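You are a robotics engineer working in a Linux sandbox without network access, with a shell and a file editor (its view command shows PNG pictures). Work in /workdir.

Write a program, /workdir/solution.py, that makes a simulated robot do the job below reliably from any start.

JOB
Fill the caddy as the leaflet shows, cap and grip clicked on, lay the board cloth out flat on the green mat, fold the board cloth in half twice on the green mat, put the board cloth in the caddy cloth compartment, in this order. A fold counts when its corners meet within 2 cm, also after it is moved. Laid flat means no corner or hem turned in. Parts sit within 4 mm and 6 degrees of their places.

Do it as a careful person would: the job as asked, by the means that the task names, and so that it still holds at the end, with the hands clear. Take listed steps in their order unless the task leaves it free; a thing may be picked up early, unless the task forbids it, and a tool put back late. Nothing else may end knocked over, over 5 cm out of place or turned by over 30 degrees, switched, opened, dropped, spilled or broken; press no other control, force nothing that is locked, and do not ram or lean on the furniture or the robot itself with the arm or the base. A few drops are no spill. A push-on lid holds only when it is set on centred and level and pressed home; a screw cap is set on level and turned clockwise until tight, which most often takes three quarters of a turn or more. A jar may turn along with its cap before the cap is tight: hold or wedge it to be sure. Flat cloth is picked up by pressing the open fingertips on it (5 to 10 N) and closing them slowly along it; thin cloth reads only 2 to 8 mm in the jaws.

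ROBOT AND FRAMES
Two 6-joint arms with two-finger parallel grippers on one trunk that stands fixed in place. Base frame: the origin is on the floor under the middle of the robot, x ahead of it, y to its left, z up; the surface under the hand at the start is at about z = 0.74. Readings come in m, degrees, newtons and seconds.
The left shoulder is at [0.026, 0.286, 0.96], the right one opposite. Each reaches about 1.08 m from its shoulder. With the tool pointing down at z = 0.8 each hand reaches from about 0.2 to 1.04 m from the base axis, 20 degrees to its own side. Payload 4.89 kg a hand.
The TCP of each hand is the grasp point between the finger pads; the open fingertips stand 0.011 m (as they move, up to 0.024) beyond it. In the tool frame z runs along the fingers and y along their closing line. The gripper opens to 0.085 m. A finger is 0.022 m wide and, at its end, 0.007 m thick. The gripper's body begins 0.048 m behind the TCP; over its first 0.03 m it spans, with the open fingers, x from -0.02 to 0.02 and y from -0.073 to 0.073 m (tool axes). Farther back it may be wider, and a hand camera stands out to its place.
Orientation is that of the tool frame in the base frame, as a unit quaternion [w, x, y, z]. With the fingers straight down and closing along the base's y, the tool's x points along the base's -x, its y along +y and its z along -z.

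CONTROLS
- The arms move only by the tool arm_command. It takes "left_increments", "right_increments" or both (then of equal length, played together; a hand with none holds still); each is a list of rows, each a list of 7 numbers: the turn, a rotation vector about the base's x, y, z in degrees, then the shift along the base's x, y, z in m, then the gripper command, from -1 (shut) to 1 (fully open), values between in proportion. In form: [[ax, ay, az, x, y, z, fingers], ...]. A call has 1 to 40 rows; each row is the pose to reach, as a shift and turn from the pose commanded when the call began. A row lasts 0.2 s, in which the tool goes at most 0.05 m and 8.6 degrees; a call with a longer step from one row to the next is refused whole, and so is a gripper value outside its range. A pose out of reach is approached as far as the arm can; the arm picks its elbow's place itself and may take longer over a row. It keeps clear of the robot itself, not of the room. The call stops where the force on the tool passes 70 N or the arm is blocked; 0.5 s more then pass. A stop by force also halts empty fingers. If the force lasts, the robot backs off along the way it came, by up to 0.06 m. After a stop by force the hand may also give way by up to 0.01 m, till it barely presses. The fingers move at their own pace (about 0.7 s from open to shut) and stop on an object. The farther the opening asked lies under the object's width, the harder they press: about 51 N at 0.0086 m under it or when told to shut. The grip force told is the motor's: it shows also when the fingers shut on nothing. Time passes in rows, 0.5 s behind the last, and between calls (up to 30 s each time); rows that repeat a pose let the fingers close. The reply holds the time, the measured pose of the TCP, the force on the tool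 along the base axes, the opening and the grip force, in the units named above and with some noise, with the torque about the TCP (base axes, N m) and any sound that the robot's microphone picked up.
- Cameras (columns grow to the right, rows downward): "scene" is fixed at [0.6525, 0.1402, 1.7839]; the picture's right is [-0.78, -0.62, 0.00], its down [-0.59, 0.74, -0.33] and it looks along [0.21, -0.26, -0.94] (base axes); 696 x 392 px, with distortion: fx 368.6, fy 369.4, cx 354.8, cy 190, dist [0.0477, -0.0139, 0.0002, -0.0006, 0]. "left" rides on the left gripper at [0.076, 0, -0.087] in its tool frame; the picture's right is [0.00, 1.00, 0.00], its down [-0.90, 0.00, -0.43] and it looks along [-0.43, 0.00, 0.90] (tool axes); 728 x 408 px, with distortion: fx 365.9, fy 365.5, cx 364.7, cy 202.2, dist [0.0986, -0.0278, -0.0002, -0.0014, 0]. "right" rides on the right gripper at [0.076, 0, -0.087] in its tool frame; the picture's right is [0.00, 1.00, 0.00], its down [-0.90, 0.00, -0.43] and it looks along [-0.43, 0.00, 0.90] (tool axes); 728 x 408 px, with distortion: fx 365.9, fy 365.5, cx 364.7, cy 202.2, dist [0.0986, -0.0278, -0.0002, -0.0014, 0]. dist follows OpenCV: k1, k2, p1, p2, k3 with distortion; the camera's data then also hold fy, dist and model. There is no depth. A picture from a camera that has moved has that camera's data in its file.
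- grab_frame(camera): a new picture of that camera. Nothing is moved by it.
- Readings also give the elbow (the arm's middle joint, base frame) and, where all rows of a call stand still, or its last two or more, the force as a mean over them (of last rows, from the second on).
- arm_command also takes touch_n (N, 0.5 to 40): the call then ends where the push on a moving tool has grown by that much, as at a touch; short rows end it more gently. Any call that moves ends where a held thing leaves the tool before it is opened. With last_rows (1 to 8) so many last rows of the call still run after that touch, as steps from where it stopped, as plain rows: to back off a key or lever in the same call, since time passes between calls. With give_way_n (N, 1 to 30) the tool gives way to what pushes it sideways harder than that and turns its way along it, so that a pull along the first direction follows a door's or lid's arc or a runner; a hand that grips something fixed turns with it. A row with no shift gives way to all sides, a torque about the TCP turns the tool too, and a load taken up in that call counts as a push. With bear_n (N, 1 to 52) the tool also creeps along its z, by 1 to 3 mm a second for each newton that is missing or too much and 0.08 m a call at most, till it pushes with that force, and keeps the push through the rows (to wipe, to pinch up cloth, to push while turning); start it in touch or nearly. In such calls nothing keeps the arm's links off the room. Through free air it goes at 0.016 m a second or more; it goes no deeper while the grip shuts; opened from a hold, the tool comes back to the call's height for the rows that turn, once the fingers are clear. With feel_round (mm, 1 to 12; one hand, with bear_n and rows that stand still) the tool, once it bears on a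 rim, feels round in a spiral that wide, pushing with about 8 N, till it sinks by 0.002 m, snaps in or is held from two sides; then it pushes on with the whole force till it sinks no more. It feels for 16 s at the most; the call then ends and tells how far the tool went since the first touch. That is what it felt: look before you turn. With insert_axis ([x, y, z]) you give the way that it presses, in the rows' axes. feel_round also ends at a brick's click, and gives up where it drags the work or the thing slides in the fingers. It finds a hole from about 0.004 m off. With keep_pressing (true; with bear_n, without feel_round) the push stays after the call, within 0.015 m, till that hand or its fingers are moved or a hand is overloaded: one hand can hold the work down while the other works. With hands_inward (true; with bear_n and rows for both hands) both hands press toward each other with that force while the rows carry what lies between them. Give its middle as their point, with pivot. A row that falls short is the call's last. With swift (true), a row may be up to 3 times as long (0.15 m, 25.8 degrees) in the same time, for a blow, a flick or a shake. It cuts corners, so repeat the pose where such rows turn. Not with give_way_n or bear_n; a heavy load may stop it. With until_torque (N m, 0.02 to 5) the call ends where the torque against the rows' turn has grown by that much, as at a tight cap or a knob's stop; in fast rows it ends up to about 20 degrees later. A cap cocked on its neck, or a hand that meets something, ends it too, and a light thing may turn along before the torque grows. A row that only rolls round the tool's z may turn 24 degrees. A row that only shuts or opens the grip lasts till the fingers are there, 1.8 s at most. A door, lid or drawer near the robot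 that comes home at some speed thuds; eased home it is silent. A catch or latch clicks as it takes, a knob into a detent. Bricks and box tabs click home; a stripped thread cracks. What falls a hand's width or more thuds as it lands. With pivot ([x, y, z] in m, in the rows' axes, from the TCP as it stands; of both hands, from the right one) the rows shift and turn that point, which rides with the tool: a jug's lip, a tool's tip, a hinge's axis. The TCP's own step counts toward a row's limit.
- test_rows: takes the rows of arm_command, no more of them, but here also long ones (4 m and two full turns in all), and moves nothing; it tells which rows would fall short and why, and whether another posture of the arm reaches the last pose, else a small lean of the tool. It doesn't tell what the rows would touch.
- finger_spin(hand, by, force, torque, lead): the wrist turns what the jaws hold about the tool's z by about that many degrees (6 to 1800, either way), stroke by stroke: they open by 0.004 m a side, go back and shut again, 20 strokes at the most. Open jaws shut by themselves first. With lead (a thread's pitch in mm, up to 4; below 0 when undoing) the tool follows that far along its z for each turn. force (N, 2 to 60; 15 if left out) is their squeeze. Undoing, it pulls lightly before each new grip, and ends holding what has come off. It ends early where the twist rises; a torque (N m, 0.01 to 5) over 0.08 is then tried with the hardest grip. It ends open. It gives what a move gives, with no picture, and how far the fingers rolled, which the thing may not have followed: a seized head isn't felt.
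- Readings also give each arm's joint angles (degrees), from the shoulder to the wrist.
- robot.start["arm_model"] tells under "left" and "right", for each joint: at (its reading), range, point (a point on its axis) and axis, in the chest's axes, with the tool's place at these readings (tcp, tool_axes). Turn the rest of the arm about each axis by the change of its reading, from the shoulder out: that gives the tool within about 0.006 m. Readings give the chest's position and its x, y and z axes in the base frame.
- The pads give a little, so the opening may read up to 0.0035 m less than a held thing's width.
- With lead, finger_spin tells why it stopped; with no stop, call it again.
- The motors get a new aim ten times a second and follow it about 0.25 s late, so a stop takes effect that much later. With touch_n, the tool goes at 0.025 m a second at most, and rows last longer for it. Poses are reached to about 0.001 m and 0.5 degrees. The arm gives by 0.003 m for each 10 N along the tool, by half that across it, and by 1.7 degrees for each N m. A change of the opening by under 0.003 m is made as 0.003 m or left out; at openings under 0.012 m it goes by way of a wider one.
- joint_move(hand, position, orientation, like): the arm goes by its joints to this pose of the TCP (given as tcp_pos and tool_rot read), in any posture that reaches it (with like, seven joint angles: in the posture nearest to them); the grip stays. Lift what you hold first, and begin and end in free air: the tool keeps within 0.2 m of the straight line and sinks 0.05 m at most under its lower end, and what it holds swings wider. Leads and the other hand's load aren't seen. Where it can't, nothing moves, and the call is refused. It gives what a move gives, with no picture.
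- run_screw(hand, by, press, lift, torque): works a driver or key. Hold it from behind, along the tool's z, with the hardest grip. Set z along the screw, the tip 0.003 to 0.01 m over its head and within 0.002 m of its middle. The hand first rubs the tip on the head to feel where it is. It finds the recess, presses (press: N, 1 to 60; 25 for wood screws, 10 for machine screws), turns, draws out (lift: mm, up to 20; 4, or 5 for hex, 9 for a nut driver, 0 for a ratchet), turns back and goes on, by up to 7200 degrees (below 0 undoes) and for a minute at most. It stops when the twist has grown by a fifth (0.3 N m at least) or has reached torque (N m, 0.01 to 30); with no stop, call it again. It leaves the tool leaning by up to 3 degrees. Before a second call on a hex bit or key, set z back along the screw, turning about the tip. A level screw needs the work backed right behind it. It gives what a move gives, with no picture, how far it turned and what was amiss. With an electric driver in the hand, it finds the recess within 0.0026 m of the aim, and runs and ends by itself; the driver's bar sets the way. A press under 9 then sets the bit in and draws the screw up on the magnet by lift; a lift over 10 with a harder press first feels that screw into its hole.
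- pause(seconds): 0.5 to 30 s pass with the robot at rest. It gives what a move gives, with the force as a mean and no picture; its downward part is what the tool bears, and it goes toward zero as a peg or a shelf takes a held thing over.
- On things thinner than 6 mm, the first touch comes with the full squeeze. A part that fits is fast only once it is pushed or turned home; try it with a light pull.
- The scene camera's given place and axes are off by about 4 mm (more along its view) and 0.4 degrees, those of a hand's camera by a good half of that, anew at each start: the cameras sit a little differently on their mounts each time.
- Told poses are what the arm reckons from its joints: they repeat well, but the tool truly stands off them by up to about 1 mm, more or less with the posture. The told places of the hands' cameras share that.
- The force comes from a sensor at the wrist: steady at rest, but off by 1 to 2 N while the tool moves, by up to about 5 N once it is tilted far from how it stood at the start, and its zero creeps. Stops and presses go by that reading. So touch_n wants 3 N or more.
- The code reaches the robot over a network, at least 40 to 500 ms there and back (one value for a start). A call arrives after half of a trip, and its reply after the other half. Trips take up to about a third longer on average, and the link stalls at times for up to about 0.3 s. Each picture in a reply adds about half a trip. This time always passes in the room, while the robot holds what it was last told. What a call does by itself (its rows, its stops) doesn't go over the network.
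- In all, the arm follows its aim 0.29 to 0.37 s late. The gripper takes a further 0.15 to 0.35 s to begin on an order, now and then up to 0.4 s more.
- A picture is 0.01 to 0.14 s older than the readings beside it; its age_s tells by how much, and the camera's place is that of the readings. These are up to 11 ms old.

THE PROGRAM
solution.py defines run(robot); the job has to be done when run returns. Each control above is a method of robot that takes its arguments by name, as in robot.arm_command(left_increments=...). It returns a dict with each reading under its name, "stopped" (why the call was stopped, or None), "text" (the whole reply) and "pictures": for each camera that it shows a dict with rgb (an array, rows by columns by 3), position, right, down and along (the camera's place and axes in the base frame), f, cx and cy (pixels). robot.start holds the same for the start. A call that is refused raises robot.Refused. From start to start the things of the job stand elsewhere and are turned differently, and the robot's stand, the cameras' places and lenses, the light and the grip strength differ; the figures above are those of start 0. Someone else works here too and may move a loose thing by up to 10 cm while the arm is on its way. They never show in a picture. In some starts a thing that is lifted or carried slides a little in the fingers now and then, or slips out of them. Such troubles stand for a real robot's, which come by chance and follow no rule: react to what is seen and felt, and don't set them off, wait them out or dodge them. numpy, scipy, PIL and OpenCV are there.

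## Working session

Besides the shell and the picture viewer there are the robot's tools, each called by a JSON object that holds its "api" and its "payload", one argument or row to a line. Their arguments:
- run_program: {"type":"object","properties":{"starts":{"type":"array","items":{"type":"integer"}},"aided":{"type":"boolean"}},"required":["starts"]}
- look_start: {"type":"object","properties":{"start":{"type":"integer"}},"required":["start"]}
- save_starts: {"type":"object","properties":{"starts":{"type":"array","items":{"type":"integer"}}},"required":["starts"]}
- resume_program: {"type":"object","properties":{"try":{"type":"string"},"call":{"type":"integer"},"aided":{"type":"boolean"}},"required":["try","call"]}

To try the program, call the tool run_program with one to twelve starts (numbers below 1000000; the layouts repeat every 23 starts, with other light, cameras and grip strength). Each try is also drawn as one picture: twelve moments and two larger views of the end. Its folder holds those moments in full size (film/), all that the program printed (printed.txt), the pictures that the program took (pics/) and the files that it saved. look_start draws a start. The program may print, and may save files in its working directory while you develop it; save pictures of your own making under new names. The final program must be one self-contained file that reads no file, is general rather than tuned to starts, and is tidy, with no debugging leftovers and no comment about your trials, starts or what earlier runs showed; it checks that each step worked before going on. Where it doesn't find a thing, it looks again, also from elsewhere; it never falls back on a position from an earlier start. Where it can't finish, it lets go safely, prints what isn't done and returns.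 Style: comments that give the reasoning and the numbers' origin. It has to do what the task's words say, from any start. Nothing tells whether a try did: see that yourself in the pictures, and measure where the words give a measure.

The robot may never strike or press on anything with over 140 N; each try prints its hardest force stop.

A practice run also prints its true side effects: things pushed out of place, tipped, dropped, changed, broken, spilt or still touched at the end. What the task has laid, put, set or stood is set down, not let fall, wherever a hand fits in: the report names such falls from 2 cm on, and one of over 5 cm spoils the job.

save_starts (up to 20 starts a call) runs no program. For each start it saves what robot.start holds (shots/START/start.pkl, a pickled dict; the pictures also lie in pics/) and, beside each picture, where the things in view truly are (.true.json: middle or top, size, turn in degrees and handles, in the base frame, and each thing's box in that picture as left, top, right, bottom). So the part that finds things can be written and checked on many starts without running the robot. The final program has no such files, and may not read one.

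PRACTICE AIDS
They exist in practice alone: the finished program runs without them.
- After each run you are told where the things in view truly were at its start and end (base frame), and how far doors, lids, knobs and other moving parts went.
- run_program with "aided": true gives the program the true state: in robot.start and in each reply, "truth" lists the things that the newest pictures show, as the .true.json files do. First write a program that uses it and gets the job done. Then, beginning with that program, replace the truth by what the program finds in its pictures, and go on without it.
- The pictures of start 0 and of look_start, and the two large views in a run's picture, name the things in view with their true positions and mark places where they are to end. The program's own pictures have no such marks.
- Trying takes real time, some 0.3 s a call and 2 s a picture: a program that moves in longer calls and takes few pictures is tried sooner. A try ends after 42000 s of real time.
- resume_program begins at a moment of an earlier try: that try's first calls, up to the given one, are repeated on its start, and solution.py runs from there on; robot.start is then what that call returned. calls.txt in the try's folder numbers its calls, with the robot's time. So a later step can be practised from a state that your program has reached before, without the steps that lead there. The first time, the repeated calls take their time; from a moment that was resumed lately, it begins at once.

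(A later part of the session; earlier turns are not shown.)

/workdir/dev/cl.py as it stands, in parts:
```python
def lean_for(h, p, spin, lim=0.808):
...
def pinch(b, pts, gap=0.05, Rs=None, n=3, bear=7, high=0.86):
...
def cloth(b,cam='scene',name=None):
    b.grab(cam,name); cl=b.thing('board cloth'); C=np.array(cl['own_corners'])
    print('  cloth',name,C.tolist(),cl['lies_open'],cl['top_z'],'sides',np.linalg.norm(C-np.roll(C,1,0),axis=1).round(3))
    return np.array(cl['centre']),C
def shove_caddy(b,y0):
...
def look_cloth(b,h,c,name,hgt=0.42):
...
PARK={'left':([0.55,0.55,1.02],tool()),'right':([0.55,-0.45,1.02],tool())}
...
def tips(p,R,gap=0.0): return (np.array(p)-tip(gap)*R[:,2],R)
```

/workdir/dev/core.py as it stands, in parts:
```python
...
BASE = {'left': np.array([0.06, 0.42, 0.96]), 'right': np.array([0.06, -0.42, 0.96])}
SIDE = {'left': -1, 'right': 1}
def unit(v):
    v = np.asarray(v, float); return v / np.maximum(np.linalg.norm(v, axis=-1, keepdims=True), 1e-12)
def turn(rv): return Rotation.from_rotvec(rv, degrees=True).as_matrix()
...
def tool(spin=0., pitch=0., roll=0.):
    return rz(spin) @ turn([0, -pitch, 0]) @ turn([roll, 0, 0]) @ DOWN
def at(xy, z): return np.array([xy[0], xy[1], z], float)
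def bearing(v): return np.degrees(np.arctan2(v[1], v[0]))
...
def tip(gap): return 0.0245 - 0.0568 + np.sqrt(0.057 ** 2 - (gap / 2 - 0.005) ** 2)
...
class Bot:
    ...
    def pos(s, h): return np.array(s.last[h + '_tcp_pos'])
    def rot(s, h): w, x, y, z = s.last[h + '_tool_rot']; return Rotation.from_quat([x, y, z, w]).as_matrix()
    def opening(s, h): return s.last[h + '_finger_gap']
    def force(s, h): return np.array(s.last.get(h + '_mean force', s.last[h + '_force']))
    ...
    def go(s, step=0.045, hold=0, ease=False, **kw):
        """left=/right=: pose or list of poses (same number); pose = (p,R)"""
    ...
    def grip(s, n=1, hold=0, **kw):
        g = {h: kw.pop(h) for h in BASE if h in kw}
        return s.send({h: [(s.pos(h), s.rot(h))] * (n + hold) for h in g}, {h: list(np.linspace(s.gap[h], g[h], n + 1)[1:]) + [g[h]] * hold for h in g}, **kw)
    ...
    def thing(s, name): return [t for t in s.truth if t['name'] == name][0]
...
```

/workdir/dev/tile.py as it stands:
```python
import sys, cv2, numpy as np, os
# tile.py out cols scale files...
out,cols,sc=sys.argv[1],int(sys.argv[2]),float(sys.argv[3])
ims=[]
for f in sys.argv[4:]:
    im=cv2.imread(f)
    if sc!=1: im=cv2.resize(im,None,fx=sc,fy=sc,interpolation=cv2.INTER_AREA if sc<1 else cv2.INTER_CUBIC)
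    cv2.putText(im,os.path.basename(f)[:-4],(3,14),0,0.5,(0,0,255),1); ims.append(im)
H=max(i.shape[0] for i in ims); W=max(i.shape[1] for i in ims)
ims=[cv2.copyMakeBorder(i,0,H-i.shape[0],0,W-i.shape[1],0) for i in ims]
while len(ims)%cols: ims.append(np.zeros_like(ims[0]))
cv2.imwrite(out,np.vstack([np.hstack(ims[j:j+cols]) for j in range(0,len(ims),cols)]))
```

{"api": "run_program", "payload": {
  "starts": [9,32,8,5],
  "aided": true
}}

```text
start 9: the program ran to its end; ended at 80 s after 30 calls; force stops 0; side effects: none; picture: runs/010_start9/film.png
truly, at the start (base frame, m): kit caddy middle [0.881, -0.304, 0.758], turned -89.0 degrees; kit pen middle [0.945, -0.528, 0.812], turned -90.0 degrees; kit pen middle [0.945, -0.436, 0.812], turned -90.0 degrees; kit pen middle [0.945, -0.574, 0.812], turned -90.0 degrees; kit pen middle [0.945, -0.482, 0.812], turned -90.0 degrees; cleaner bottle middle [0.956, -0.623, 0.798], turned 35.0 degrees; eraser pad middle [0.653, -0.49, 0.751], turned -156.0 degrees; spray cap middle [1.027, -0.49, 0.755], turned 69.0 degrees; eraser grip middle [0.789, -0.506, 0.751], turned -138.0 degrees; board cloth middle [0.882, 0.263, 0.758], its own corners [[0.772, 0.229, 0.742], [0.879, 0.228, 0.741], [0.927, 0.386, 0.745], [0.921, 0.161, 0.743]], 30% lying open; green mat top [0.835, 0.008, 0.742], turned -90.0 degrees; caddy cloth compartment top [0.829, -0.305, 0.744], turned -89.0 degrees
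truly, at the end (base frame, m): kit caddy middle [0.881, -0.304, 0.758], turned -89.0 degrees; kit pen middle [0.945, -0.528, 0.812], turned -90.0 degrees; kit pen middle [0.945, -0.436, 0.812], turned -90.0 degrees; kit pen middle [0.945, -0.574, 0.812], turned -90.0 degrees; kit pen middle [0.945, -0.482, 0.812], turned -90.0 degrees; cleaner bottle middle [0.956, -0.623, 0.798], turned 35.0 degrees; eraser pad middle [0.653, -0.49, 0.751], turned -156.0 degrees; spray cap middle [1.027, -0.49, 0.755], turned 69.0 degrees; eraser grip middle [0.789, -0.506, 0.751], turned -138.0 degrees; board cloth middle [0.773, 0.019, 0.748], its own corners [[0.925, -0.1, 0.745], [0.89, 0.121, 0.747], [0.694, 0.152, 0.743], [0.697, -0.115, 0.749]], 68% lying open; green mat top [0.835, 0.008, 0.742], turned -90.0 degrees; caddy cloth compartment top [0.829, -0.305, 0.744], turned -89.0 degrees
   heap area 0.0268 open 0.3 top 0.798 sides [0.164 0.107 0.165 0.225]
pinched left [0.9409 0.3541 0.7649] pitch 0.0 0.0024 [0.74 0.18 7.36] 19.8
dev -45
pinched right [0.9129 0.1805 0.7659] pitch 45.0 0.0024 [-1.97 -4.1   6.91] 30.7
var 0
stretch [[0.184, 0.1], [0.192, 0.1], [0.2, 0.4], [0.208, 0.6], [0.217, 0.5], [0.225, 0.4], [0.232, 0.4], [0.24, 2.5], [0.244, 6.5]] 0.0024 0.0024
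  cloth hang [[0.759, -0.091, 0.836], [0.752, 0.113, 0.878], [0.74, 0.152, 1.081], [0.749, -0.119, 1.082]] 0.17 1.097 sides [0.248 0.208 0.207 0.271]
  cloth low [[0.925, -0.1, 0.745], [0.89, 0.121, 0.747], [0.678, 0.154, 0.759], [0.68, -0.12, 0.757]] 0.65 0.77 sides [0.246 0.224 0.215 0.274]
   laid area 0.0598 open 0.68 top 0.776 sides [0.229 0.224 0.198 0.267]

start 32: the program ran to its end; ended at 78 s after 32 calls; force stops 0; side effects: none; picture: runs/010_start32/film.png
truly, at the start (base frame, m): kit caddy middle [0.881, -0.304, 0.758], turned -89.0 degrees; kit pen middle [0.945, -0.528, 0.812], turned -90.0 degrees; kit pen middle [0.945, -0.436, 0.812], turned -90.0 degrees; kit pen middle [0.945, -0.574, 0.812], turned -90.0 degrees; kit pen middle [0.945, -0.482, 0.812], turned -90.0 degrees; cleaner bottle middle [0.956, -0.623, 0.798], turned 35.0 degrees; eraser pad middle [0.653, -0.49, 0.751], turned -156.0 degrees; spray cap middle [1.027, -0.49, 0.755], turned 69.0 degrees; eraser grip middle [0.789, -0.506, 0.751], turned -138.0 degrees; board cloth middle [0.882, 0.263, 0.758], its own corners [[0.772, 0.229, 0.742], [0.879, 0.228, 0.741], [0.927, 0.386, 0.745], [0.921, 0.161, 0.743]], 30% lying open; green mat top [0.835, 0.008, 0.742], turned -90.0 degrees; caddy cloth compartment top [0.829, -0.305, 0.744], turned -89.0 degrees
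truly, at the end (base frame, m): kit caddy middle [0.881, -0.304, 0.758], turned -89.0 degrees; kit pen middle [0.945, -0.528, 0.812], turned -90.0 degrees; kit pen middle [0.945, -0.436, 0.812], turned -90.0 degrees; kit pen middle [0.945, -0.574, 0.812], turned -90.0 degrees; kit pen middle [0.945, -0.482, 0.812], turned -90.0 degrees; cleaner bottle middle [0.956, -0.623, 0.798], turned 35.0 degrees; eraser pad middle [0.653, -0.49, 0.751], turned -156.0 degrees; spray cap middle [1.027, -0.49, 0.755], turned 69.0 degrees; eraser grip middle [0.789, -0.506, 0.751], turned -138.0 degrees; board cloth middle [0.794, 0.006, 0.75], its own corners [[0.928, -0.124, 0.744], [0.927, 0.095, 0.743], [0.674, 0.15, 0.748], [0.668, -0.124, 0.755]], 72% lying open; green mat top [0.835, 0.008, 0.742], turned -90.0 degrees; caddy cloth compartment top [0.829, -0.305, 0.744], turned -89.0 degrees
   heap area 0.0274 open 0.3 top 0.798 sides [0.164 0.107 0.165 0.225]
pinched left [0.9389 0.3562 0.7657] pitch 0.0 0.0028 [-0.65 -0.65  7.23] 19.8
dev -45
pinched right [0.9116 0.1801 0.7639] pitch 45.0 0.002 [ 0.86 -1.37  6.62] 34.6
var 1
stretch [[0.186, -0.2], [0.194, 0.1], [0.202, 0.4], [0.211, 0.3], [0.219, 0.4], [0.225, 2.0], [0.23, 6.0], [0.234, 10.6]] 0.0028 0.0024
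  cloth hang [[0.772, -0.118, 0.831], [0.734, 0.121, 0.847], [0.741, 0.146, 1.074], [0.748, -0.114, 1.086]] 0.12 1.1 sides [0.256 0.243 0.228 0.26 ]
  cloth low [[0.929, -0.124, 0.743], [0.928, 0.095, 0.743], [0.678, 0.151, 0.753], [0.682, -0.119, 0.761]] 0.65 0.783 sides [0.248 0.219 0.256 0.27 ]
   laid area 0.0644 open 0.72 top 0.783 sides [0.26  0.219 0.259 0.274]

start 8: the program ran to its end; ended at 93 s after 33 calls; force stops 0; side effects: none; picture: runs/010_start8/film.png
truly, at the start (base frame, m): kit caddy middle [0.857, -0.108, 0.76], turned -107.0 degrees; kit pen middle [0.945, -0.478, 0.812], turned -90.0 degrees; kit pen middle [0.945, -0.386, 0.812], turned -90.0 degrees; kit pen middle [0.945, -0.524, 0.812], turned -90.0 degrees; kit pen middle [0.945, -0.432, 0.812], turned -90.0 degrees; cleaner bottle middle [1.132, -0.404, 0.798], turned -61.0 degrees; eraser pad middle [0.755, -0.52, 0.751], turned 29.0 degrees; spray cap middle [1.059, -0.447, 0.755], turned 28.0 degrees; eraser grip middle [0.825, -0.339, 0.751], turned -177.0 degrees; board cloth middle [0.848, 0.242, 0.762], its own corners [[0.76, 0.172, 0.743], [0.847, 0.232, 0.742], [0.898, 0.363, 0.741], [0.854, 0.18, 0.743]], 25% lying open; green mat top [0.835, 0.058, 0.742], turned -90.0 degrees; caddy cloth compartment top [0.807, -0.093, 0.746], turned -107.0 degrees
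truly, at the end (base frame, m): kit caddy middle [0.771, -0.286, 0.758], turned -107.0 degrees; kit pen middle [0.945, -0.478, 0.812], turned -90.0 degrees; kit pen middle [0.945, -0.386, 0.812], turned -90.0 degrees; kit pen middle [0.945, -0.524, 0.812], turned -90.0 degrees; kit pen middle [0.945, -0.432, 0.812], turned -90.0 degrees; cleaner bottle middle [1.132, -0.404, 0.798], turned -61.0 degrees; eraser pad middle [0.755, -0.52, 0.751], turned 29.0 degrees; spray cap middle [1.059, -0.447, 0.755], turned 28.0 degrees; eraser grip middle [0.788, -0.425, 0.751], turned 164.0 degrees; board cloth middle [0.803, 0.051, 0.753], its own corners [[0.904, -0.089, 0.743], [0.947, 0.159, 0.743], [0.653, 0.154, 0.747], [0.694, -0.067, 0.744]], 59% lying open; green mat top [0.835, 0.058, 0.742], turned -90.0 degrees; caddy cloth compartment top [0.721, -0.271, 0.744], turned -107.0 degrees
wall 0.0041 [-0.46  0.11  0.31]
slid [-0.9  0.7 -0.5] [0.3, -0.12, 0.26]
   heap area 0.0229 open 0.25 top 0.801 sides [0.094 0.106 0.141 0.188]
pinched left [0.9086 0.3294 0.7654] pitch 0.0 0.0024 [-0.2  -1.38  7.12] 38.9
dev 0
pinched right [0.8647 0.195  0.7693] pitch 35.0 0.0024 [-1.68  0.47  6.98] 53.5
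var 0
stretch [[0.15, 0.4], [0.157, -0.0], [0.165, 0.6], [0.173, 0.8], [0.181, 1.6], [0.188, 4.0], [0.194, 7.0]] 0.0024 0.0024
  cloth hang [[0.79, -0.038, 0.869], [0.757, 0.169, 0.841], [0.73, 0.163, 1.09], [0.739, -0.045, 1.084]] 0.17 1.1 sides [0.221 0.211 0.251 0.208]
  cloth low [[0.904, -0.089, 0.743], [0.947, 0.159, 0.743], [0.664, 0.167, 0.768], [0.671, -0.048, 0.754]] 0.57 0.784 sides [0.237 0.252 0.284 0.216]
   laid area 0.0514 open 0.59 top 0.783 sides [0.211 0.252 0.294 0.225]

start 5: the program ran to its end; ended at 95 s after 36 calls; force stops 0; side effects: none; picture: runs/010_start5/film.png
truly, at the start (base frame, m): kit caddy middle [0.852, -0.216, 0.759], turned 103.0 degrees; kit pen middle [0.945, -0.528, 0.812], turned -90.0 degrees; kit pen middle [0.945, -0.436, 0.812], turned -90.0 degrees; kit pen middle [0.945, -0.574, 0.812], turned -90.0 degrees; kit pen middle [0.945, -0.482, 0.812], turned -90.0 degrees; cleaner bottle middle [0.652, -0.519, 0.798], turned 86.0 degrees; eraser pad middle [0.814, -0.468, 0.751], turned 1.0 degrees; spray cap middle [0.998, -0.539, 0.755], turned -129.0 degrees; eraser grip middle [0.866, -0.66, 0.751], turned -68.0 degrees; board cloth middle [0.836, 0.192, 0.763], its own corners [[0.731, 0.125, 0.745], [0.826, 0.184, 0.741], [0.894, 0.309, 0.743], [0.846, 0.125, 0.743]], 22% lying open; green mat top [0.835, 0.008, 0.742], turned -90.0 degrees; caddy cloth compartment top [0.903, -0.204, 0.746], turned 103.0 degrees
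truly, at the end (base frame, m): kit caddy middle [0.772, -0.329, 0.758], turned 103.0 degrees; kit pen middle [0.945, -0.528, 0.812], turned -90.0 degrees; kit pen middle [0.945, -0.436, 0.812], turned -90.0 degrees; kit pen middle [0.945, -0.574, 0.812], turned -90.0 degrees; kit pen middle [0.945, -0.482, 0.812], turned -90.0 degrees; cleaner bottle middle [0.652, -0.519, 0.798], turned 86.0 degrees; eraser pad middle [0.816, -0.474, 0.751], turned 5.0 degrees; spray cap middle [0.998, -0.539, 0.755], turned -129.0 degrees; eraser grip middle [0.866, -0.66, 0.751], turned -68.0 degrees; board cloth middle [0.795, 0.005, 0.752], its own corners [[0.884, -0.153, 0.743], [0.926, 0.108, 0.744], [0.662, 0.123, 0.748], [0.706, -0.136, 0.75]], 64% lying open; green mat top [0.835, 0.008, 0.742], turned -90.0 degrees; caddy cloth compartment top [0.822, -0.317, 0.744], turned 103.0 degrees
wall 0.004 [-0.06 -0.49  0.84]
slid [0.9 1.4 0.4] [-0.06, 0.13, -0.17]
   heap area 0.0210 open 0.22 top 0.809 sides [0.115 0.112 0.142 0.19 ]
pinched left [0.9015 0.2755 0.7648] pitch 0.0 0.0023 [-1.34  0.05  7.15] 34.5
dev 0
pinched right [0.8542 0.1435 0.7684] pitch 20.0 0.0016 [-1.83 -0.38  7.17] 53.2
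var 0
stretch [[0.148, 0.3], [0.156, 0.2], [0.164, 0.4], [0.172, 0.3], [0.18, 0.3], [0.188, 0.7], [0.196, 0.7], [0.204, 1.6], [0.209, 4.9], [0.214, 9.4]] 0.0023 0.0016
  cloth hang [[0.8, -0.107, 0.904], [0.719, 0.087, 0.859], [0.74, 0.135, 1.074], [0.749, -0.114, 1.071]] 0.16 1.11 sides [0.175 0.215 0.221 0.249]
  cloth low [[0.883, -0.153, 0.743], [0.927, 0.107, 0.743], [0.678, 0.142, 0.753], [0.682, -0.12, 0.745]] 0.59 0.783 sides [0.204 0.264 0.252 0.262]
   laid area 0.0562 open 0.64 top 0.782 sides [0.179 0.264 0.264 0.263]
```

```bash
cd /workdir; python3 dev/tile.py /tmp/a.png 2 1 runs/010_start{9,32,8,5}/t_03_laid.png
```

```text
(no output)
```

View /tmp/a.png

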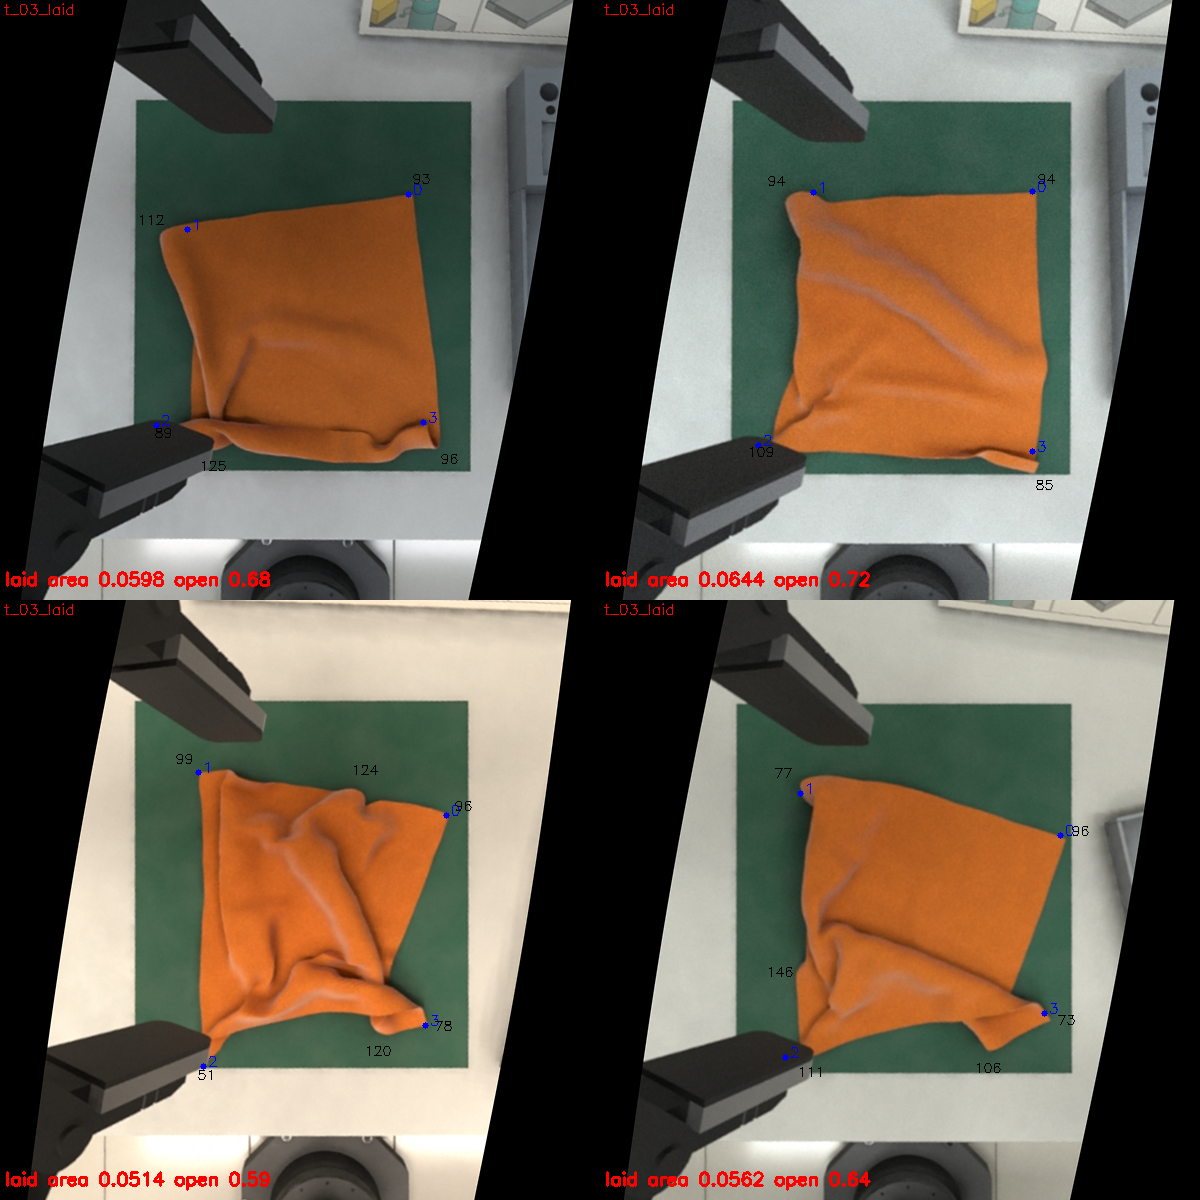

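```bash
cd /workdir; cat >> dev/cl.py <<'E'
def tipof(b,h): return b.pos(h)+tip(0)*b.rot(h)[:,2]
def stretch(b,fmax=4):
    L,Rr='left','right'; d=unit(at(b.pos(L)-b.pos(Rr),0))
    b.go(**{h:(b.pos(h),None) for h in BASE},hold=2); f0=(b.force(Rr)-b.force(L))@d; log=[]
    for k in range(22):
        b.go(**{h:(b.pos(h)-SIDE[h]*0.004*d,None) for h in BASE},hold=2)
        w=np.linalg.norm(tipof(b,L)-tipof(b,Rr)); f=((b.force(Rr)-b.force(L))@d-f0)/2; log.append((round(w,3),round(f,1)))
        if f>fmax or w>0.3: break
    print('stretch',np.array(log[-3:]).tolist(),b.opening(L),b.opening(Rr))
    return w-0.006
def heap_pick(b,T):
    k=min(T.corners,key=lambda k:np.linalg.norm(k['p']-T.C[2,:2]))
    k2=min(T.corners,key=lambda k:np.linalg.norm(k['p']-T.C[3,:2]))
    pinch(b,{'left':(k['p']+0.03*k['into'],bearing(k['into']))},gap=0.045,Rs={'left':tool(np.clip(bearing(k['into']),-160,160))})
    q=k2['p']+0.03*k2['into']
    for dev in (0,15,-15,30,-30,45,-45,60,-60,90):
        R=lean_for('right',at(q,0.80),bearing(k2['into'])+dev)
        if R is not None: break
    pinch(b,{'right':(q,0)},gap=0.045,Rs={'right':R})
E
cat > dev/e8.py <<'E'
def first_lay(b,y0):
    L,Rr='left','right'
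    b.go(**{h:(b.pos(h)+[0,0,0.06],None) for h in BASE},step=0.03)
    w=np.linalg.norm(tipof(b,L)-tipof(b,Rr))
    b.go(**{h:([0.66,y0-SIDE[h]*min(w,0.17)/2,1.08],tool(SIDE[h]*60,10)) for h in BASE},step=0.035)
    w=stretch(b)
    pose=lambda h,x,z,s,lean: tips([x,y0-SIDE[h]*w/2,z],tool(SIDE[h]*s,lean))
    b.go(**{h:[pose(h,0.66,1.0,60,10),pose(h,0.68,0.96,60,10),pose(h,0.80,0.82,50,15),pose(h,0.88,0.77,45,20),pose(h,0.95,0.752,45,30)] for h in BASE},step=0.025,hold=1)
    b.grip(left=0.05,right=0.05,n=3)
    b.go(**{h:(b.pos(h)+[-0.03,0,0.12],None) for h in BASE})
def hem_lay(b,T,y0,gap,inset):
    L,Rr='left','right'
    C=T.C[:,:2]; i=np.argsort(C[:,0])[:2]; i=i[np.argsort(-C[i,1])]
    pts={};Rs={}
    for h,j in zip((L,Rr),i):
        k=min(T.corners,key=lambda k:np.linalg.norm(k['p']-C[j]))
        hem,side=(k['v'],k['u']) if h==L else (k['u'],k['v'])
        n=np.array([-hem[1],hem[0]]); n*=np.sign(n@side)
        q=k['p']+hem*0.018+n*(inset+gap/2)
        a=bearing(hem); print(h,'corner',k['p'],C[j],round(k['angle']),'hem',a.round())
        pts[h]=(q,a); Rs[h]=tool(a,15)
    pinch(b,pts,gap=gap,Rs=Rs)
    b.go(**{h:(b.pos(h)+[0,0,0.06],None) for h in BASE},step=0.03)
    w=np.linalg.norm(tipof(b,L)-tipof(b,Rr))
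    pose=lambda h,x,z,lean,tilt=0: tips([x,y0-SIDE[h]*w/2,z],turn([0,-tilt,0])@tool(SIDE[h]*90,lean))
    b.go(**{h:pose(h,0.76,1.06,15) for h in BASE},step=0.035)
    w=stretch(b); cloth(b,'scene','hang')
    b.go(**{h:[pose(h,0.985,1.05,15,45)] for h in BASE},step=0.03,hold=3,ease=True)
    b.go(**{h:[pose(h,0.975,0.98,15,45),pose(h,0.86,0.83,15,25),pose(h,0.75,0.765,15,10),pose(h,0.70,0.75,15,0)] for h in BASE},step=0.025,hold=1)
    cloth(b,'scene','low')
    for h in BASE:
        b.go(**{h:(b.pos(h)-[0,0,0.015],None)},touch_n=3)
        b.grip(**{h:gap},n=3,bear_n=3,insert_axis=[0,0,-1])
    b.go(**{h:(b.pos(h)+[0,0,0.12],None) for h in BASE})
def run(robot):
    b=Bot(robot)
    y0=b.thing('green mat')['top'][1]
    c=np.array(b.thing('board cloth')['centre'])
    shove_caddy(b,y0)
    b.go(right=PARK['right'])
    T=look_cloth(b,'left',c,'heap',0.36)
    heap_pick(b,T); first_lay(b,y0)
    b.go(right=PARK['right'])
    T=look_cloth(b,'left',[0.80,y0],'laid')
    hem_lay(b,T,y0,0.04,0.008)
    b.go(right=PARK['right'])
    T=look_cloth(b,'left',[0.80,y0],'laid2')
E
cat dev/core.py dev/cl.py dev/e8.py > solution.py
```

```text
(no output)
```

{"api": "run_program", "payload": {
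  "starts": [9,32,8],
  "aided": true
}}

```text
start 9: the program ran to its end; ended at 163 s after 60 calls; force stops 0; side effects: none; picture: runs/011_start9/film.png
truly, at the start (base frame, m): kit caddy middle [0.881, -0.304, 0.758], turned -89.0 degrees; kit pen middle [0.945, -0.528, 0.812], turned -90.0 degrees; kit pen middle [0.945, -0.436, 0.812], turned -90.0 degrees; kit pen middle [0.945, -0.574, 0.812], turned -90.0 degrees; kit pen middle [0.945, -0.482, 0.812], turned -90.0 degrees; cleaner bottle middle [0.956, -0.623, 0.798], turned 35.0 degrees; eraser pad middle [0.653, -0.49, 0.751], turned -156.0 degrees; spray cap middle [1.027, -0.49, 0.755], turned 69.0 degrees; eraser grip middle [0.789, -0.506, 0.751], turned -138.0 degrees; board cloth middle [0.882, 0.263, 0.758], its own corners [[0.772, 0.229, 0.742], [0.879, 0.228, 0.741], [0.927, 0.386, 0.745], [0.921, 0.161, 0.743]], 30% lying open; green mat top [0.835, 0.008, 0.742], turned -90.0 degrees; caddy cloth compartment top [0.829, -0.305, 0.744], turned -89.0 degrees
truly, at the end (base frame, m): kit caddy middle [0.881, -0.304, 0.758], turned -89.0 degrees; kit pen middle [0.945, -0.528, 0.812], turned -90.0 degrees; kit pen middle [0.945, -0.436, 0.812], turned -90.0 degrees; kit pen middle [0.945, -0.574, 0.812], turned -90.0 degrees; kit pen middle [0.945, -0.482, 0.812], turned -90.0 degrees; cleaner bottle middle [0.956, -0.623, 0.798], turned 35.0 degrees; eraser pad middle [0.653, -0.49, 0.751], turned -156.0 degrees; spray cap middle [1.027, -0.49, 0.755], turned 69.0 degrees; eraser grip middle [0.789, -0.506, 0.751], turned -138.0 degrees; board cloth middle [0.81, 0.013, 0.744], its own corners [[0.709, -0.137, 0.743], [0.713, 0.155, 0.743], [0.953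, 0.166, 0.746], [0.952, -0.13, 0.743]], 91% lying open; green mat top [0.835, 0.008, 0.742], turned -90.0 degrees; caddy cloth compartment top [0.829, -0.305, 0.744], turned -89.0 degrees
   heap area 0.0268 open 0.3 top 0.798 sides [0.164 0.107 0.165 0.225]
pinched left [0.9409 0.3542 0.7649] pitch 0.0 0.0024 [0.61 0.4  7.34] 19.8
pinched right [0.9133 0.1801 0.7659] pitch 45.0 0.002 [-2.   -5.1   7.13] 30.7
stretch [[0.229, 0.5], [0.237, 1.2], [0.243, 4.4]] 0.0024 0.002
   laid area 0.0650 open 0.74 top 0.783 sides [0.276 0.232 0.227 0.288]
left corner [0.7283 0.1259] [0.727 0.128] 101 hem -96.0
right corner [ 0.6734 -0.0991] [ 0.673 -0.098] 95 hem 81.0
pinched left [0.7561 0.1109 0.768 ] pitch 15.0 0.0036 [2.9  0.14 7.06] 97.7
pinched right [ 0.7031 -0.0909  0.7695] pitch 15.0 0.0024 [-0.87 -0.83  7.02] 106.3
stretch [[0.253, 0.3], [0.261, 0.6], [0.265, 5.5]] 0.0024 0.002
  cloth hang [[0.756, -0.139, 1.044], [0.753, 0.159, 1.046], [0.765, 0.164, 0.807], [0.756, -0.127, 0.815]] 0.06 1.071 sides [0.229 0.298 0.239 0.291]
  cloth low [[0.708, -0.136, 0.742], [0.712, 0.156, 0.743], [0.954, 0.166, 0.746], [0.952, -0.13, 0.743]] 0.88 0.764 sides [0.244 0.292 0.242 0.296]
   laid2 area 0.0799 open 0.91 top 0.755 sides [0.243 0.292 0.24  0.296]

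start 32: the program ran to its end; ended at 128 s after 57 calls; force stops 0; side effects: none; picture: runs/011_start32/film.png
truly, at the start (base frame, m): kit caddy middle [0.881, -0.304, 0.758], turned -89.0 degrees; kit pen middle [0.945, -0.528, 0.812], turned -90.0 degrees; kit pen middle [0.945, -0.436, 0.812], turned -90.0 degrees; kit pen middle [0.945, -0.574, 0.812], turned -90.0 degrees; kit pen middle [0.945, -0.482, 0.812], turned -90.0 degrees; cleaner bottle middle [0.956, -0.623, 0.798], turned 35.0 degrees; eraser pad middle [0.653, -0.49, 0.751], turned -156.0 degrees; spray cap middle [1.027, -0.49, 0.755], turned 69.0 degrees; eraser grip middle [0.789, -0.506, 0.751], turned -138.0 degrees; board cloth middle [0.882, 0.263, 0.758], its own corners [[0.772, 0.229, 0.742], [0.879, 0.228, 0.741], [0.927, 0.386, 0.745], [0.921, 0.161, 0.743]], 30% lying open; green mat top [0.835, 0.008, 0.742], turned -90.0 degrees; caddy cloth compartment top [0.829, -0.305, 0.744], turned -89.0 degrees
truly, at the end (base frame, m): kit caddy middle [0.881, -0.304, 0.758], turned -89.0 degrees; kit pen middle [0.945, -0.528, 0.812], turned -90.0 degrees; kit pen middle [0.945, -0.436, 0.812], turned -90.0 degrees; kit pen middle [0.945, -0.574, 0.812], turned -90.0 degrees; kit pen middle [0.945, -0.482, 0.812], turned -90.0 degrees; cleaner bottle middle [0.956, -0.623, 0.798], turned 35.0 degrees; eraser pad middle [0.653, -0.49, 0.751], turned -156.0 degrees; spray cap middle [1.027, -0.49, 0.755], turned 69.0 degrees; eraser grip middle [0.789, -0.506, 0.751], turned -138.0 degrees; board cloth middle [0.87, -0.111, 0.755], its own corners [[0.712, -0.159, 0.743], [0.921, -0.145, 0.743], [0.89, -0.052, 0.743], [0.939, -0.192, 0.743]], 37% lying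 open; green mat top [0.835, 0.008, 0.742], turned -90.0 degrees; caddy cloth compartment top [0.829, -0.305, 0.744], turned -89.0 degrees
   heap area 0.0274 open 0.3 top 0.798 sides [0.164 0.107 0.165 0.225]
pinched left [0.9386 0.3562 0.7656] pitch 0.0 0.0028 [-0.36 -1.22  7.16] 19.4
pinched right [0.9107 0.1807 0.7646] pitch 45.0 0.0024 [ 1.2  -1.02  7.13] 29.1
stretch [[0.223, 0.3], [0.23, 1.9], [0.236, 4.6]] 0.0028 0.0024
   laid area 0.0769 open 0.86 top 0.773 sides [0.28  0.282 0.201 0.28 ]
left corner [0.7189 0.1696] [0.726 0.167] 118 hem -97.0
right corner [ 0.6802 -0.1132] [ 0.683 -0.112] 95 hem 82.0
pinched left [0.7449 0.1537 0.7691] pitch 15.0 0.0 [-0.92 -0.6   2.73] 79.6
pinched right [ 0.7103 -0.1045  0.7684] pitch 15.0 0.002 [-1.46  0.36  7.68] 84.3
stretch [[0.288, 0.2], [0.297, -0.4], [0.304, 0.2]] 0.0 0.002
  cloth hang [[0.751, -0.162, 1.047], [0.746, -0.163, 0.815], [0.865, -0.061, 0.743], [0.793, -0.18, 0.824]] 0.14 1.072 sides [0.228 0.232 0.172 0.161]
  cloth low [[0.713, -0.159, 0.743], [0.921, -0.145, 0.743], [0.89, -0.052, 0.743], [0.939, -0.192, 0.743]] 0.36 0.785 sides [0.228 0.208 0.098 0.148]
   laid2 area 0.0328 open 0.37 top 0.784 sides [0.229 0.209 0.098 0.148]

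start 8: the program ran to its end; ended at 169 s after 64 calls; force stops 0; side effects: none; picture: runs/011_start8/film.png
truly, at the start (base frame, m): kit caddy middle [0.857, -0.108, 0.76], turned -107.0 degrees; kit pen middle [0.945, -0.478, 0.812], turned -90.0 degrees; kit pen middle [0.945, -0.386, 0.812], turned -90.0 degrees; kit pen middle [0.945, -0.524, 0.812], turned -90.0 degrees; kit pen middle [0.945, -0.432, 0.812], turned -90.0 degrees; cleaner bottle middle [1.132, -0.404, 0.798], turned -61.0 degrees; eraser pad middle [0.755, -0.52, 0.751], turned 29.0 degrees; spray cap middle [1.059, -0.447, 0.755], turned 28.0 degrees; eraser grip middle [0.825, -0.339, 0.751], turned -177.0 degrees; board cloth middle [0.848, 0.242, 0.762], its own corners [[0.76, 0.172, 0.743], [0.847, 0.232, 0.742], [0.898, 0.363, 0.741], [0.854, 0.18, 0.743]], 25% lying open; green mat top [0.835, 0.058, 0.742], turned -90.0 degrees; caddy cloth compartment top [0.807, -0.093, 0.746], turned -107.0 degrees
truly, at the end (base frame, m): kit caddy middle [0.771, -0.286, 0.758], turned -107.0 degrees; kit pen middle [0.945, -0.478, 0.812], turned -90.0 degrees; kit pen middle [0.945, -0.386, 0.812], turned -90.0 degrees; kit pen middle [0.945, -0.524, 0.812], turned -90.0 degrees; kit pen middle [0.945, -0.432, 0.812], turned -90.0 degrees; cleaner bottle middle [1.132, -0.404, 0.798], turned -61.0 degrees; eraser pad middle [0.755, -0.52, 0.751], turned 29.0 degrees; spray cap middle [1.059, -0.447, 0.755], turned 28.0 degrees; eraser grip middle [0.788, -0.425, 0.751], turned 164.0 degrees; board cloth middle [0.809, 0.061, 0.744], its own corners [[0.713, -0.089, 0.743], [0.711, 0.206, 0.743], [0.95, 0.214, 0.746], [0.952, -0.083, 0.743]], 91% lying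 open; green mat top [0.835, 0.058, 0.742], turned -90.0 degrees; caddy cloth compartment top [0.721, -0.271, 0.744], turned -107.0 degrees
wall 0.0041 [-0.46  0.11  0.31]
slid [-0.9  0.7 -0.5] [0.3, -0.12, 0.26]
   heap area 0.0229 open 0.25 top 0.801 sides [0.094 0.106 0.141 0.188]
pinched left [0.9082 0.3295 0.7658] pitch 0.0 0.0027 [-1.08  0.05  6.97] 39.5
pinched right [0.8647 0.1947 0.7691] pitch 35.0 0.0027 [-1.05  1.05  7.06] 53.8
stretch [[0.232, 1.3], [0.24, 2.1], [0.246, 4.2]] 0.0027 0.002
   laid area 0.0658 open 0.76 top 0.775 sides [0.21  0.292 0.238 0.288]
left corner [0.7259 0.1823] [0.724 0.184] 98 hem -93.0
right corner [ 0.7421 -0.107 ] [ 0.741 -0.108] 95 hem 104.0
pinched left [0.7541 0.1687 0.7687] pitch 15.0 0.0044 [-0.51 -1.44  7.11] 119.7
pinched right [ 0.7668 -0.0888  0.7692] pitch 15.0 0.0027 [ 0.11 -0.94  6.76] 129.4
stretch [[0.253, -0.1], [0.261, 1.3], [0.265, 7.0]] 0.0027 0.0024
  cloth hang [[0.757, -0.09, 1.042], [0.758, 0.209, 1.045], [0.767, 0.214, 0.81], [0.766, -0.078, 0.812]] 0.06 1.073 sides [0.23  0.299 0.235 0.292]
  cloth low [[0.713, -0.088, 0.743], [0.712, 0.208, 0.743], [0.95, 0.214, 0.746], [0.952, -0.083, 0.743]] 0.89 0.764 sides [0.239 0.296 0.238 0.297]
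   laid2 area 0.0794 open 0.91 top 0.758 sides [0.239 0.295 0.239 0.297]
```

```bash
cd /workdir; python3 dev/tile.py /tmp/a.png 3 0.85 runs/011_start{9,32,8}/t_01_laid.png runs/011_start{9,32,8}/t_04_laid2.png
```

```text
(no output)
```

View /tmp/a.png

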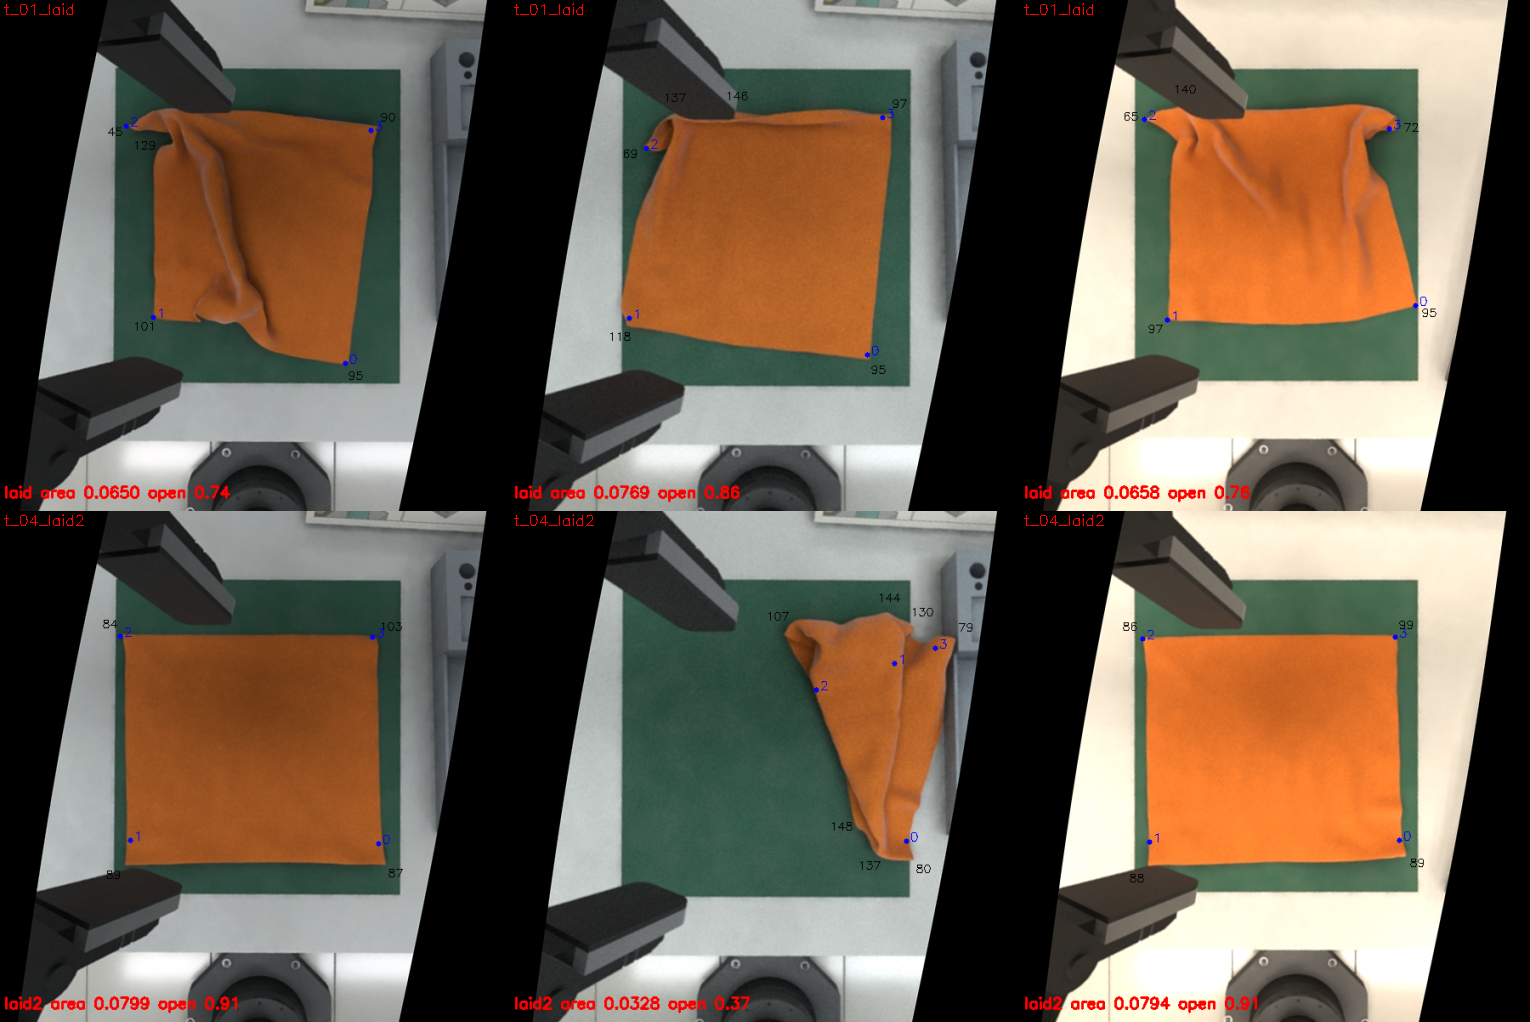

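```bash
cd /workdir; tail -22 runs/011_start9/calls.txt | cut -c1-150
```

```text
39 114.4 s arm_command
40 116.2 s arm_command
41 117.9 s arm_command
42 119.5 s arm_command
43 121.2 s arm_command
44 122.9 s arm_command
45 124.7 s arm_command
46 126.3 s arm_command
47 128.2 s arm_command
48 128.7 s grab_frame
49 133.5 s arm_command
50 138.6 s arm_command
51 139.1 s grab_frame
52 140.9 s arm_command
53 143.3 s arm_command
54 144.8 s arm_command
55 147.3 s arm_command
56 149.0 s arm_command
57 153.3 s arm_command
58 160.8 s arm_command
59 162.4 s arm_command
60 162.9 s grab_frame
```

```bash
cd /workdir; cat > dev/e9.py <<'E'
def run(robot):
    b=Bot(robot); y0=0.008
    w=0.259
    pose=lambda h,x,z,lean,tilt=0: tips([x,y0-SIDE[h]*w/2,z],turn([0,-tilt,0])@tool(SIDE[h]*90,lean))
    b.go(**{h:[pose(h,0.995,1.05,15,45)] for h in BASE},step=0.03,hold=3,ease=True)
    b.go(**{h:[pose(h,0.99,0.98,15,45),pose(h,0.88,0.84,15,20),pose(h,0.78,0.79,15,-15),pose(h,0.735,0.775,15,-35),pose(h,0.73,0.748,15,-35)] for h in BASE},step=0.025,hold=1)
    cloth(b,'right','low')
    b.grip(left=0.03,right=0.03,n=3)
    cloth(b,'right','open')
    b.go(**{h:(b.pos(h)+[0.03,0,0.12],None) for h in BASE})
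    b.go(right=PARK['right'])
    T=look_cloth(b,'left',[0.80,y0],'laid2')
E
cat dev/core.py dev/cl.py dev/e9.py > solution.py
```

```text
(no output)
```

{"api": "resume_program", "payload": {
  "try": "011_start9",
  "call": 48,
  "aided": true
}}

```text
start 9: the program ran to its end; ended at 161 s after 9 calls; force stops 0; side effects: none; picture: runs/012_start9/film.png
truly, at the start (base frame, m): kit caddy middle [0.881, -0.304, 0.758], turned -89.0 degrees; kit pen middle [0.945, -0.528, 0.812], turned -90.0 degrees; kit pen middle [0.945, -0.436, 0.812], turned -90.0 degrees; kit pen middle [0.945, -0.574, 0.812], turned -90.0 degrees; kit pen middle [0.945, -0.482, 0.812], turned -90.0 degrees; cleaner bottle middle [0.956, -0.623, 0.798], turned 35.0 degrees; eraser pad middle [0.653, -0.49, 0.751], turned -156.0 degrees; spray cap middle [1.027, -0.49, 0.755], turned 69.0 degrees; eraser grip middle [0.789, -0.506, 0.751], turned -138.0 degrees; board cloth middle [0.882, 0.263, 0.758], its own corners [[0.772, 0.229, 0.742], [0.879, 0.228, 0.741], [0.927, 0.386, 0.745], [0.921, 0.161, 0.743]], 30% lying open; green mat top [0.835, 0.008, 0.742], turned -90.0 degrees; caddy cloth compartment top [0.829, -0.305, 0.744], turned -89.0 degrees
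truly, at the end (base frame, m): kit caddy middle [0.881, -0.304, 0.758], turned -89.0 degrees; kit pen middle [0.945, -0.528, 0.812], turned -90.0 degrees; kit pen middle [0.945, -0.436, 0.812], turned -90.0 degrees; kit pen middle [0.945, -0.574, 0.812], turned -90.0 degrees; kit pen middle [0.945, -0.482, 0.812], turned -90.0 degrees; cleaner bottle middle [0.956, -0.623, 0.798], turned 35.0 degrees; eraser pad middle [0.653, -0.49, 0.751], turned -156.0 degrees; spray cap middle [1.027, -0.49, 0.755], turned 69.0 degrees; eraser grip middle [0.789, -0.506, 0.751], turned -138.0 degrees; board cloth middle [0.837, 0.013, 0.745], its own corners [[0.712, -0.136, 0.743], [0.71, 0.156, 0.743], [0.982, 0.164, 0.744], [0.979, -0.131, 0.743]], 90% lying open; green mat top [0.835, 0.008, 0.742], turned -90.0 degrees; caddy cloth compartment top [0.829, -0.305, 0.744], turned -89.0 degrees
  cloth low [[0.717, -0.136, 0.744], [0.717, 0.157, 0.743], [0.982, 0.164, 0.744], [0.979, -0.131, 0.743]] 0.9 0.763 sides [0.262 0.293 0.265 0.295]
  cloth open [[0.712, -0.136, 0.743], [0.71, 0.156, 0.743], [0.982, 0.164, 0.744], [0.979, -0.131, 0.743]] 0.9 0.762 sides [0.267 0.292 0.272 0.295]
   laid2 area 0.0786 open 0.9 top 0.767 sides [0.267 0.292 0.272 0.295]
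```

```bash
cd /workdir; python3 dev/tile.py /tmp/a.png 3 0.8 runs/012_start9/v_00_low.png runs/012_start9/v_01_open.png runs/012_start9/t_02_laid2.png
```

```text
(no output)
```

View /tmp/a.png

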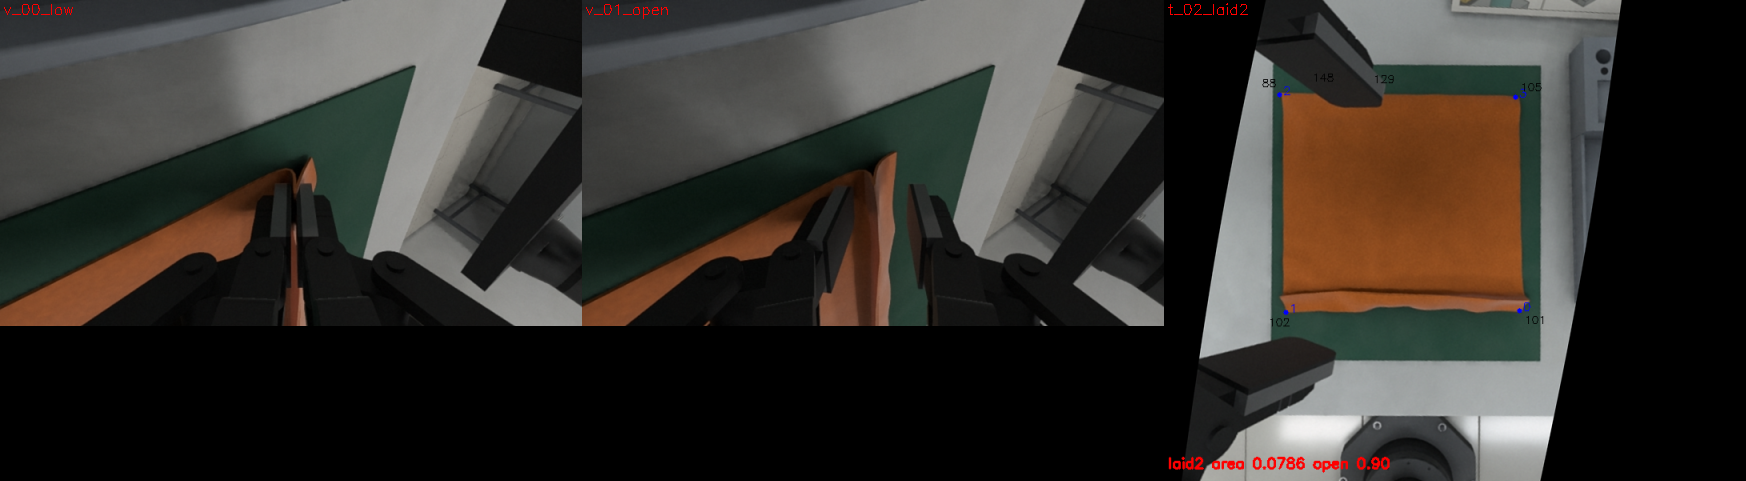

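```bash
cd /workdir; tail -11 runs/012_start9/calls.txt | cut -c1-150; cat >> dev/cl.py <<'E'
def press(b,pts,Rs,gap=0.0,high=0.80,n=4):
    for h in pts: b.gap[h]=gap
    tcp=lambda h,z: at(pts[h],z)-tip(gap)*Rs[h][:,2]
    b.go(**{h:[(tcp(h,high),Rs[h]),(tcp(h,0.755),Rs[h])] for h in pts})
    for h in pts: b.go(**{h:(tcp(h,0.735),Rs[h])},touch_n=n)
    print('pressed',[(h,tipof(b,h).round(4).tolist(),b.force(h).tolist()) for h in pts])
E
cat > dev/e9.py <<'E'
def run(robot):
    b=Bot(robot); y0=0.008
    b.go(left=([0.7,0.2,0.95],tool()),right=([0.7,-0.2,0.95],tool()))
    c,C=cloth(b)
    Rs={h:tool(SIDE[h]*10,30) for h in BASE}
    press(b,{'left':C[2,:2]+[-0.03,-0.035],'right':C[3,:2]+[-0.03,0.035]},Rs)
    b.go(**{h:(b.pos(h)+[0.035,0,0],None) for h in BASE},step=0.008,bear_n=4,insert_axis=[0,0,-1])
    print(b.force('left'),b.force('right'))
    b.go(**{h:(b.pos(h)+[-0.0,0,0.1],None) for h in BASE})
    b.go(right=PARK['right'])
    T=look_cloth(b,'left',[0.80,y0],'pulled')
    C=T.C[:,:2]; mid={'left':(C[1]+C[2])/2+[0,-0.02],'right':(C[0]+C[3])/2+[0,0.02]}
    pinch(b,{h:(mid[h],0) for h in BASE},gap=0.04,Rs={h:tool(SIDE[h]*90,15) for h in BASE})
    w=np.linalg.norm(tipof(b,'left')-tipof(b,'right')); yc=(tipof(b,'left')+tipof(b,'right'))[1]/2
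    pose=lambda h,x,z,tilt=0: tips([x,yc-SIDE[h]*w/2,z],turn([0,-tilt,0])@tool(SIDE[h]*90,15))
    b.go(**{h:pose(h,0.85,0.89) for h in BASE},step=0.02,hold=2)
    cloth(b,'right','hang')
    b.go(**{h:[pose(h,0.84,0.865),pose(h,0.79,0.81,-10),pose(h,0.73,0.765,-30),pose(h,0.71,0.75,-40)] for h in BASE},step=0.02,hold=1)
    cloth(b,'right','low')
    b.grip(left=0.025,right=0.025,n=2)
    b.go(**{h:[(b.pos(h)-0.04*b.rot(h)[:,2],None),(b.pos(h)+[0.03,0,0.12],None)] for h in BASE})
    b.go(right=PARK['right'])
    T=look_cloth(b,'left',[0.80,y0],'fold1'); print(T.C)
E
sed -i 's/pose(h,0.79,0.81,-10),pose(h,0.73,0.765,-30),pose(h,0.71,0.75,-40)/pose(h,0.79,0.81,10),pose(h,0.73,0.765,0),pose(h,0.71,0.75,0)/' dev/e9.py
cat dev/core.py dev/cl.py dev/e9.py > solution.py
```

```text
47 128.2 s arm_command
48 128.7 s grab_frame
49 133.7 s arm_command
50 139.5 s arm_command
51 140.1 s grab_frame
52 143.9 s arm_command
53 144.4 s grab_frame
54 146.4 s arm_command
55 151.5 s arm_command
56 160.0 s arm_command
57 160.4 s grab_frame
```

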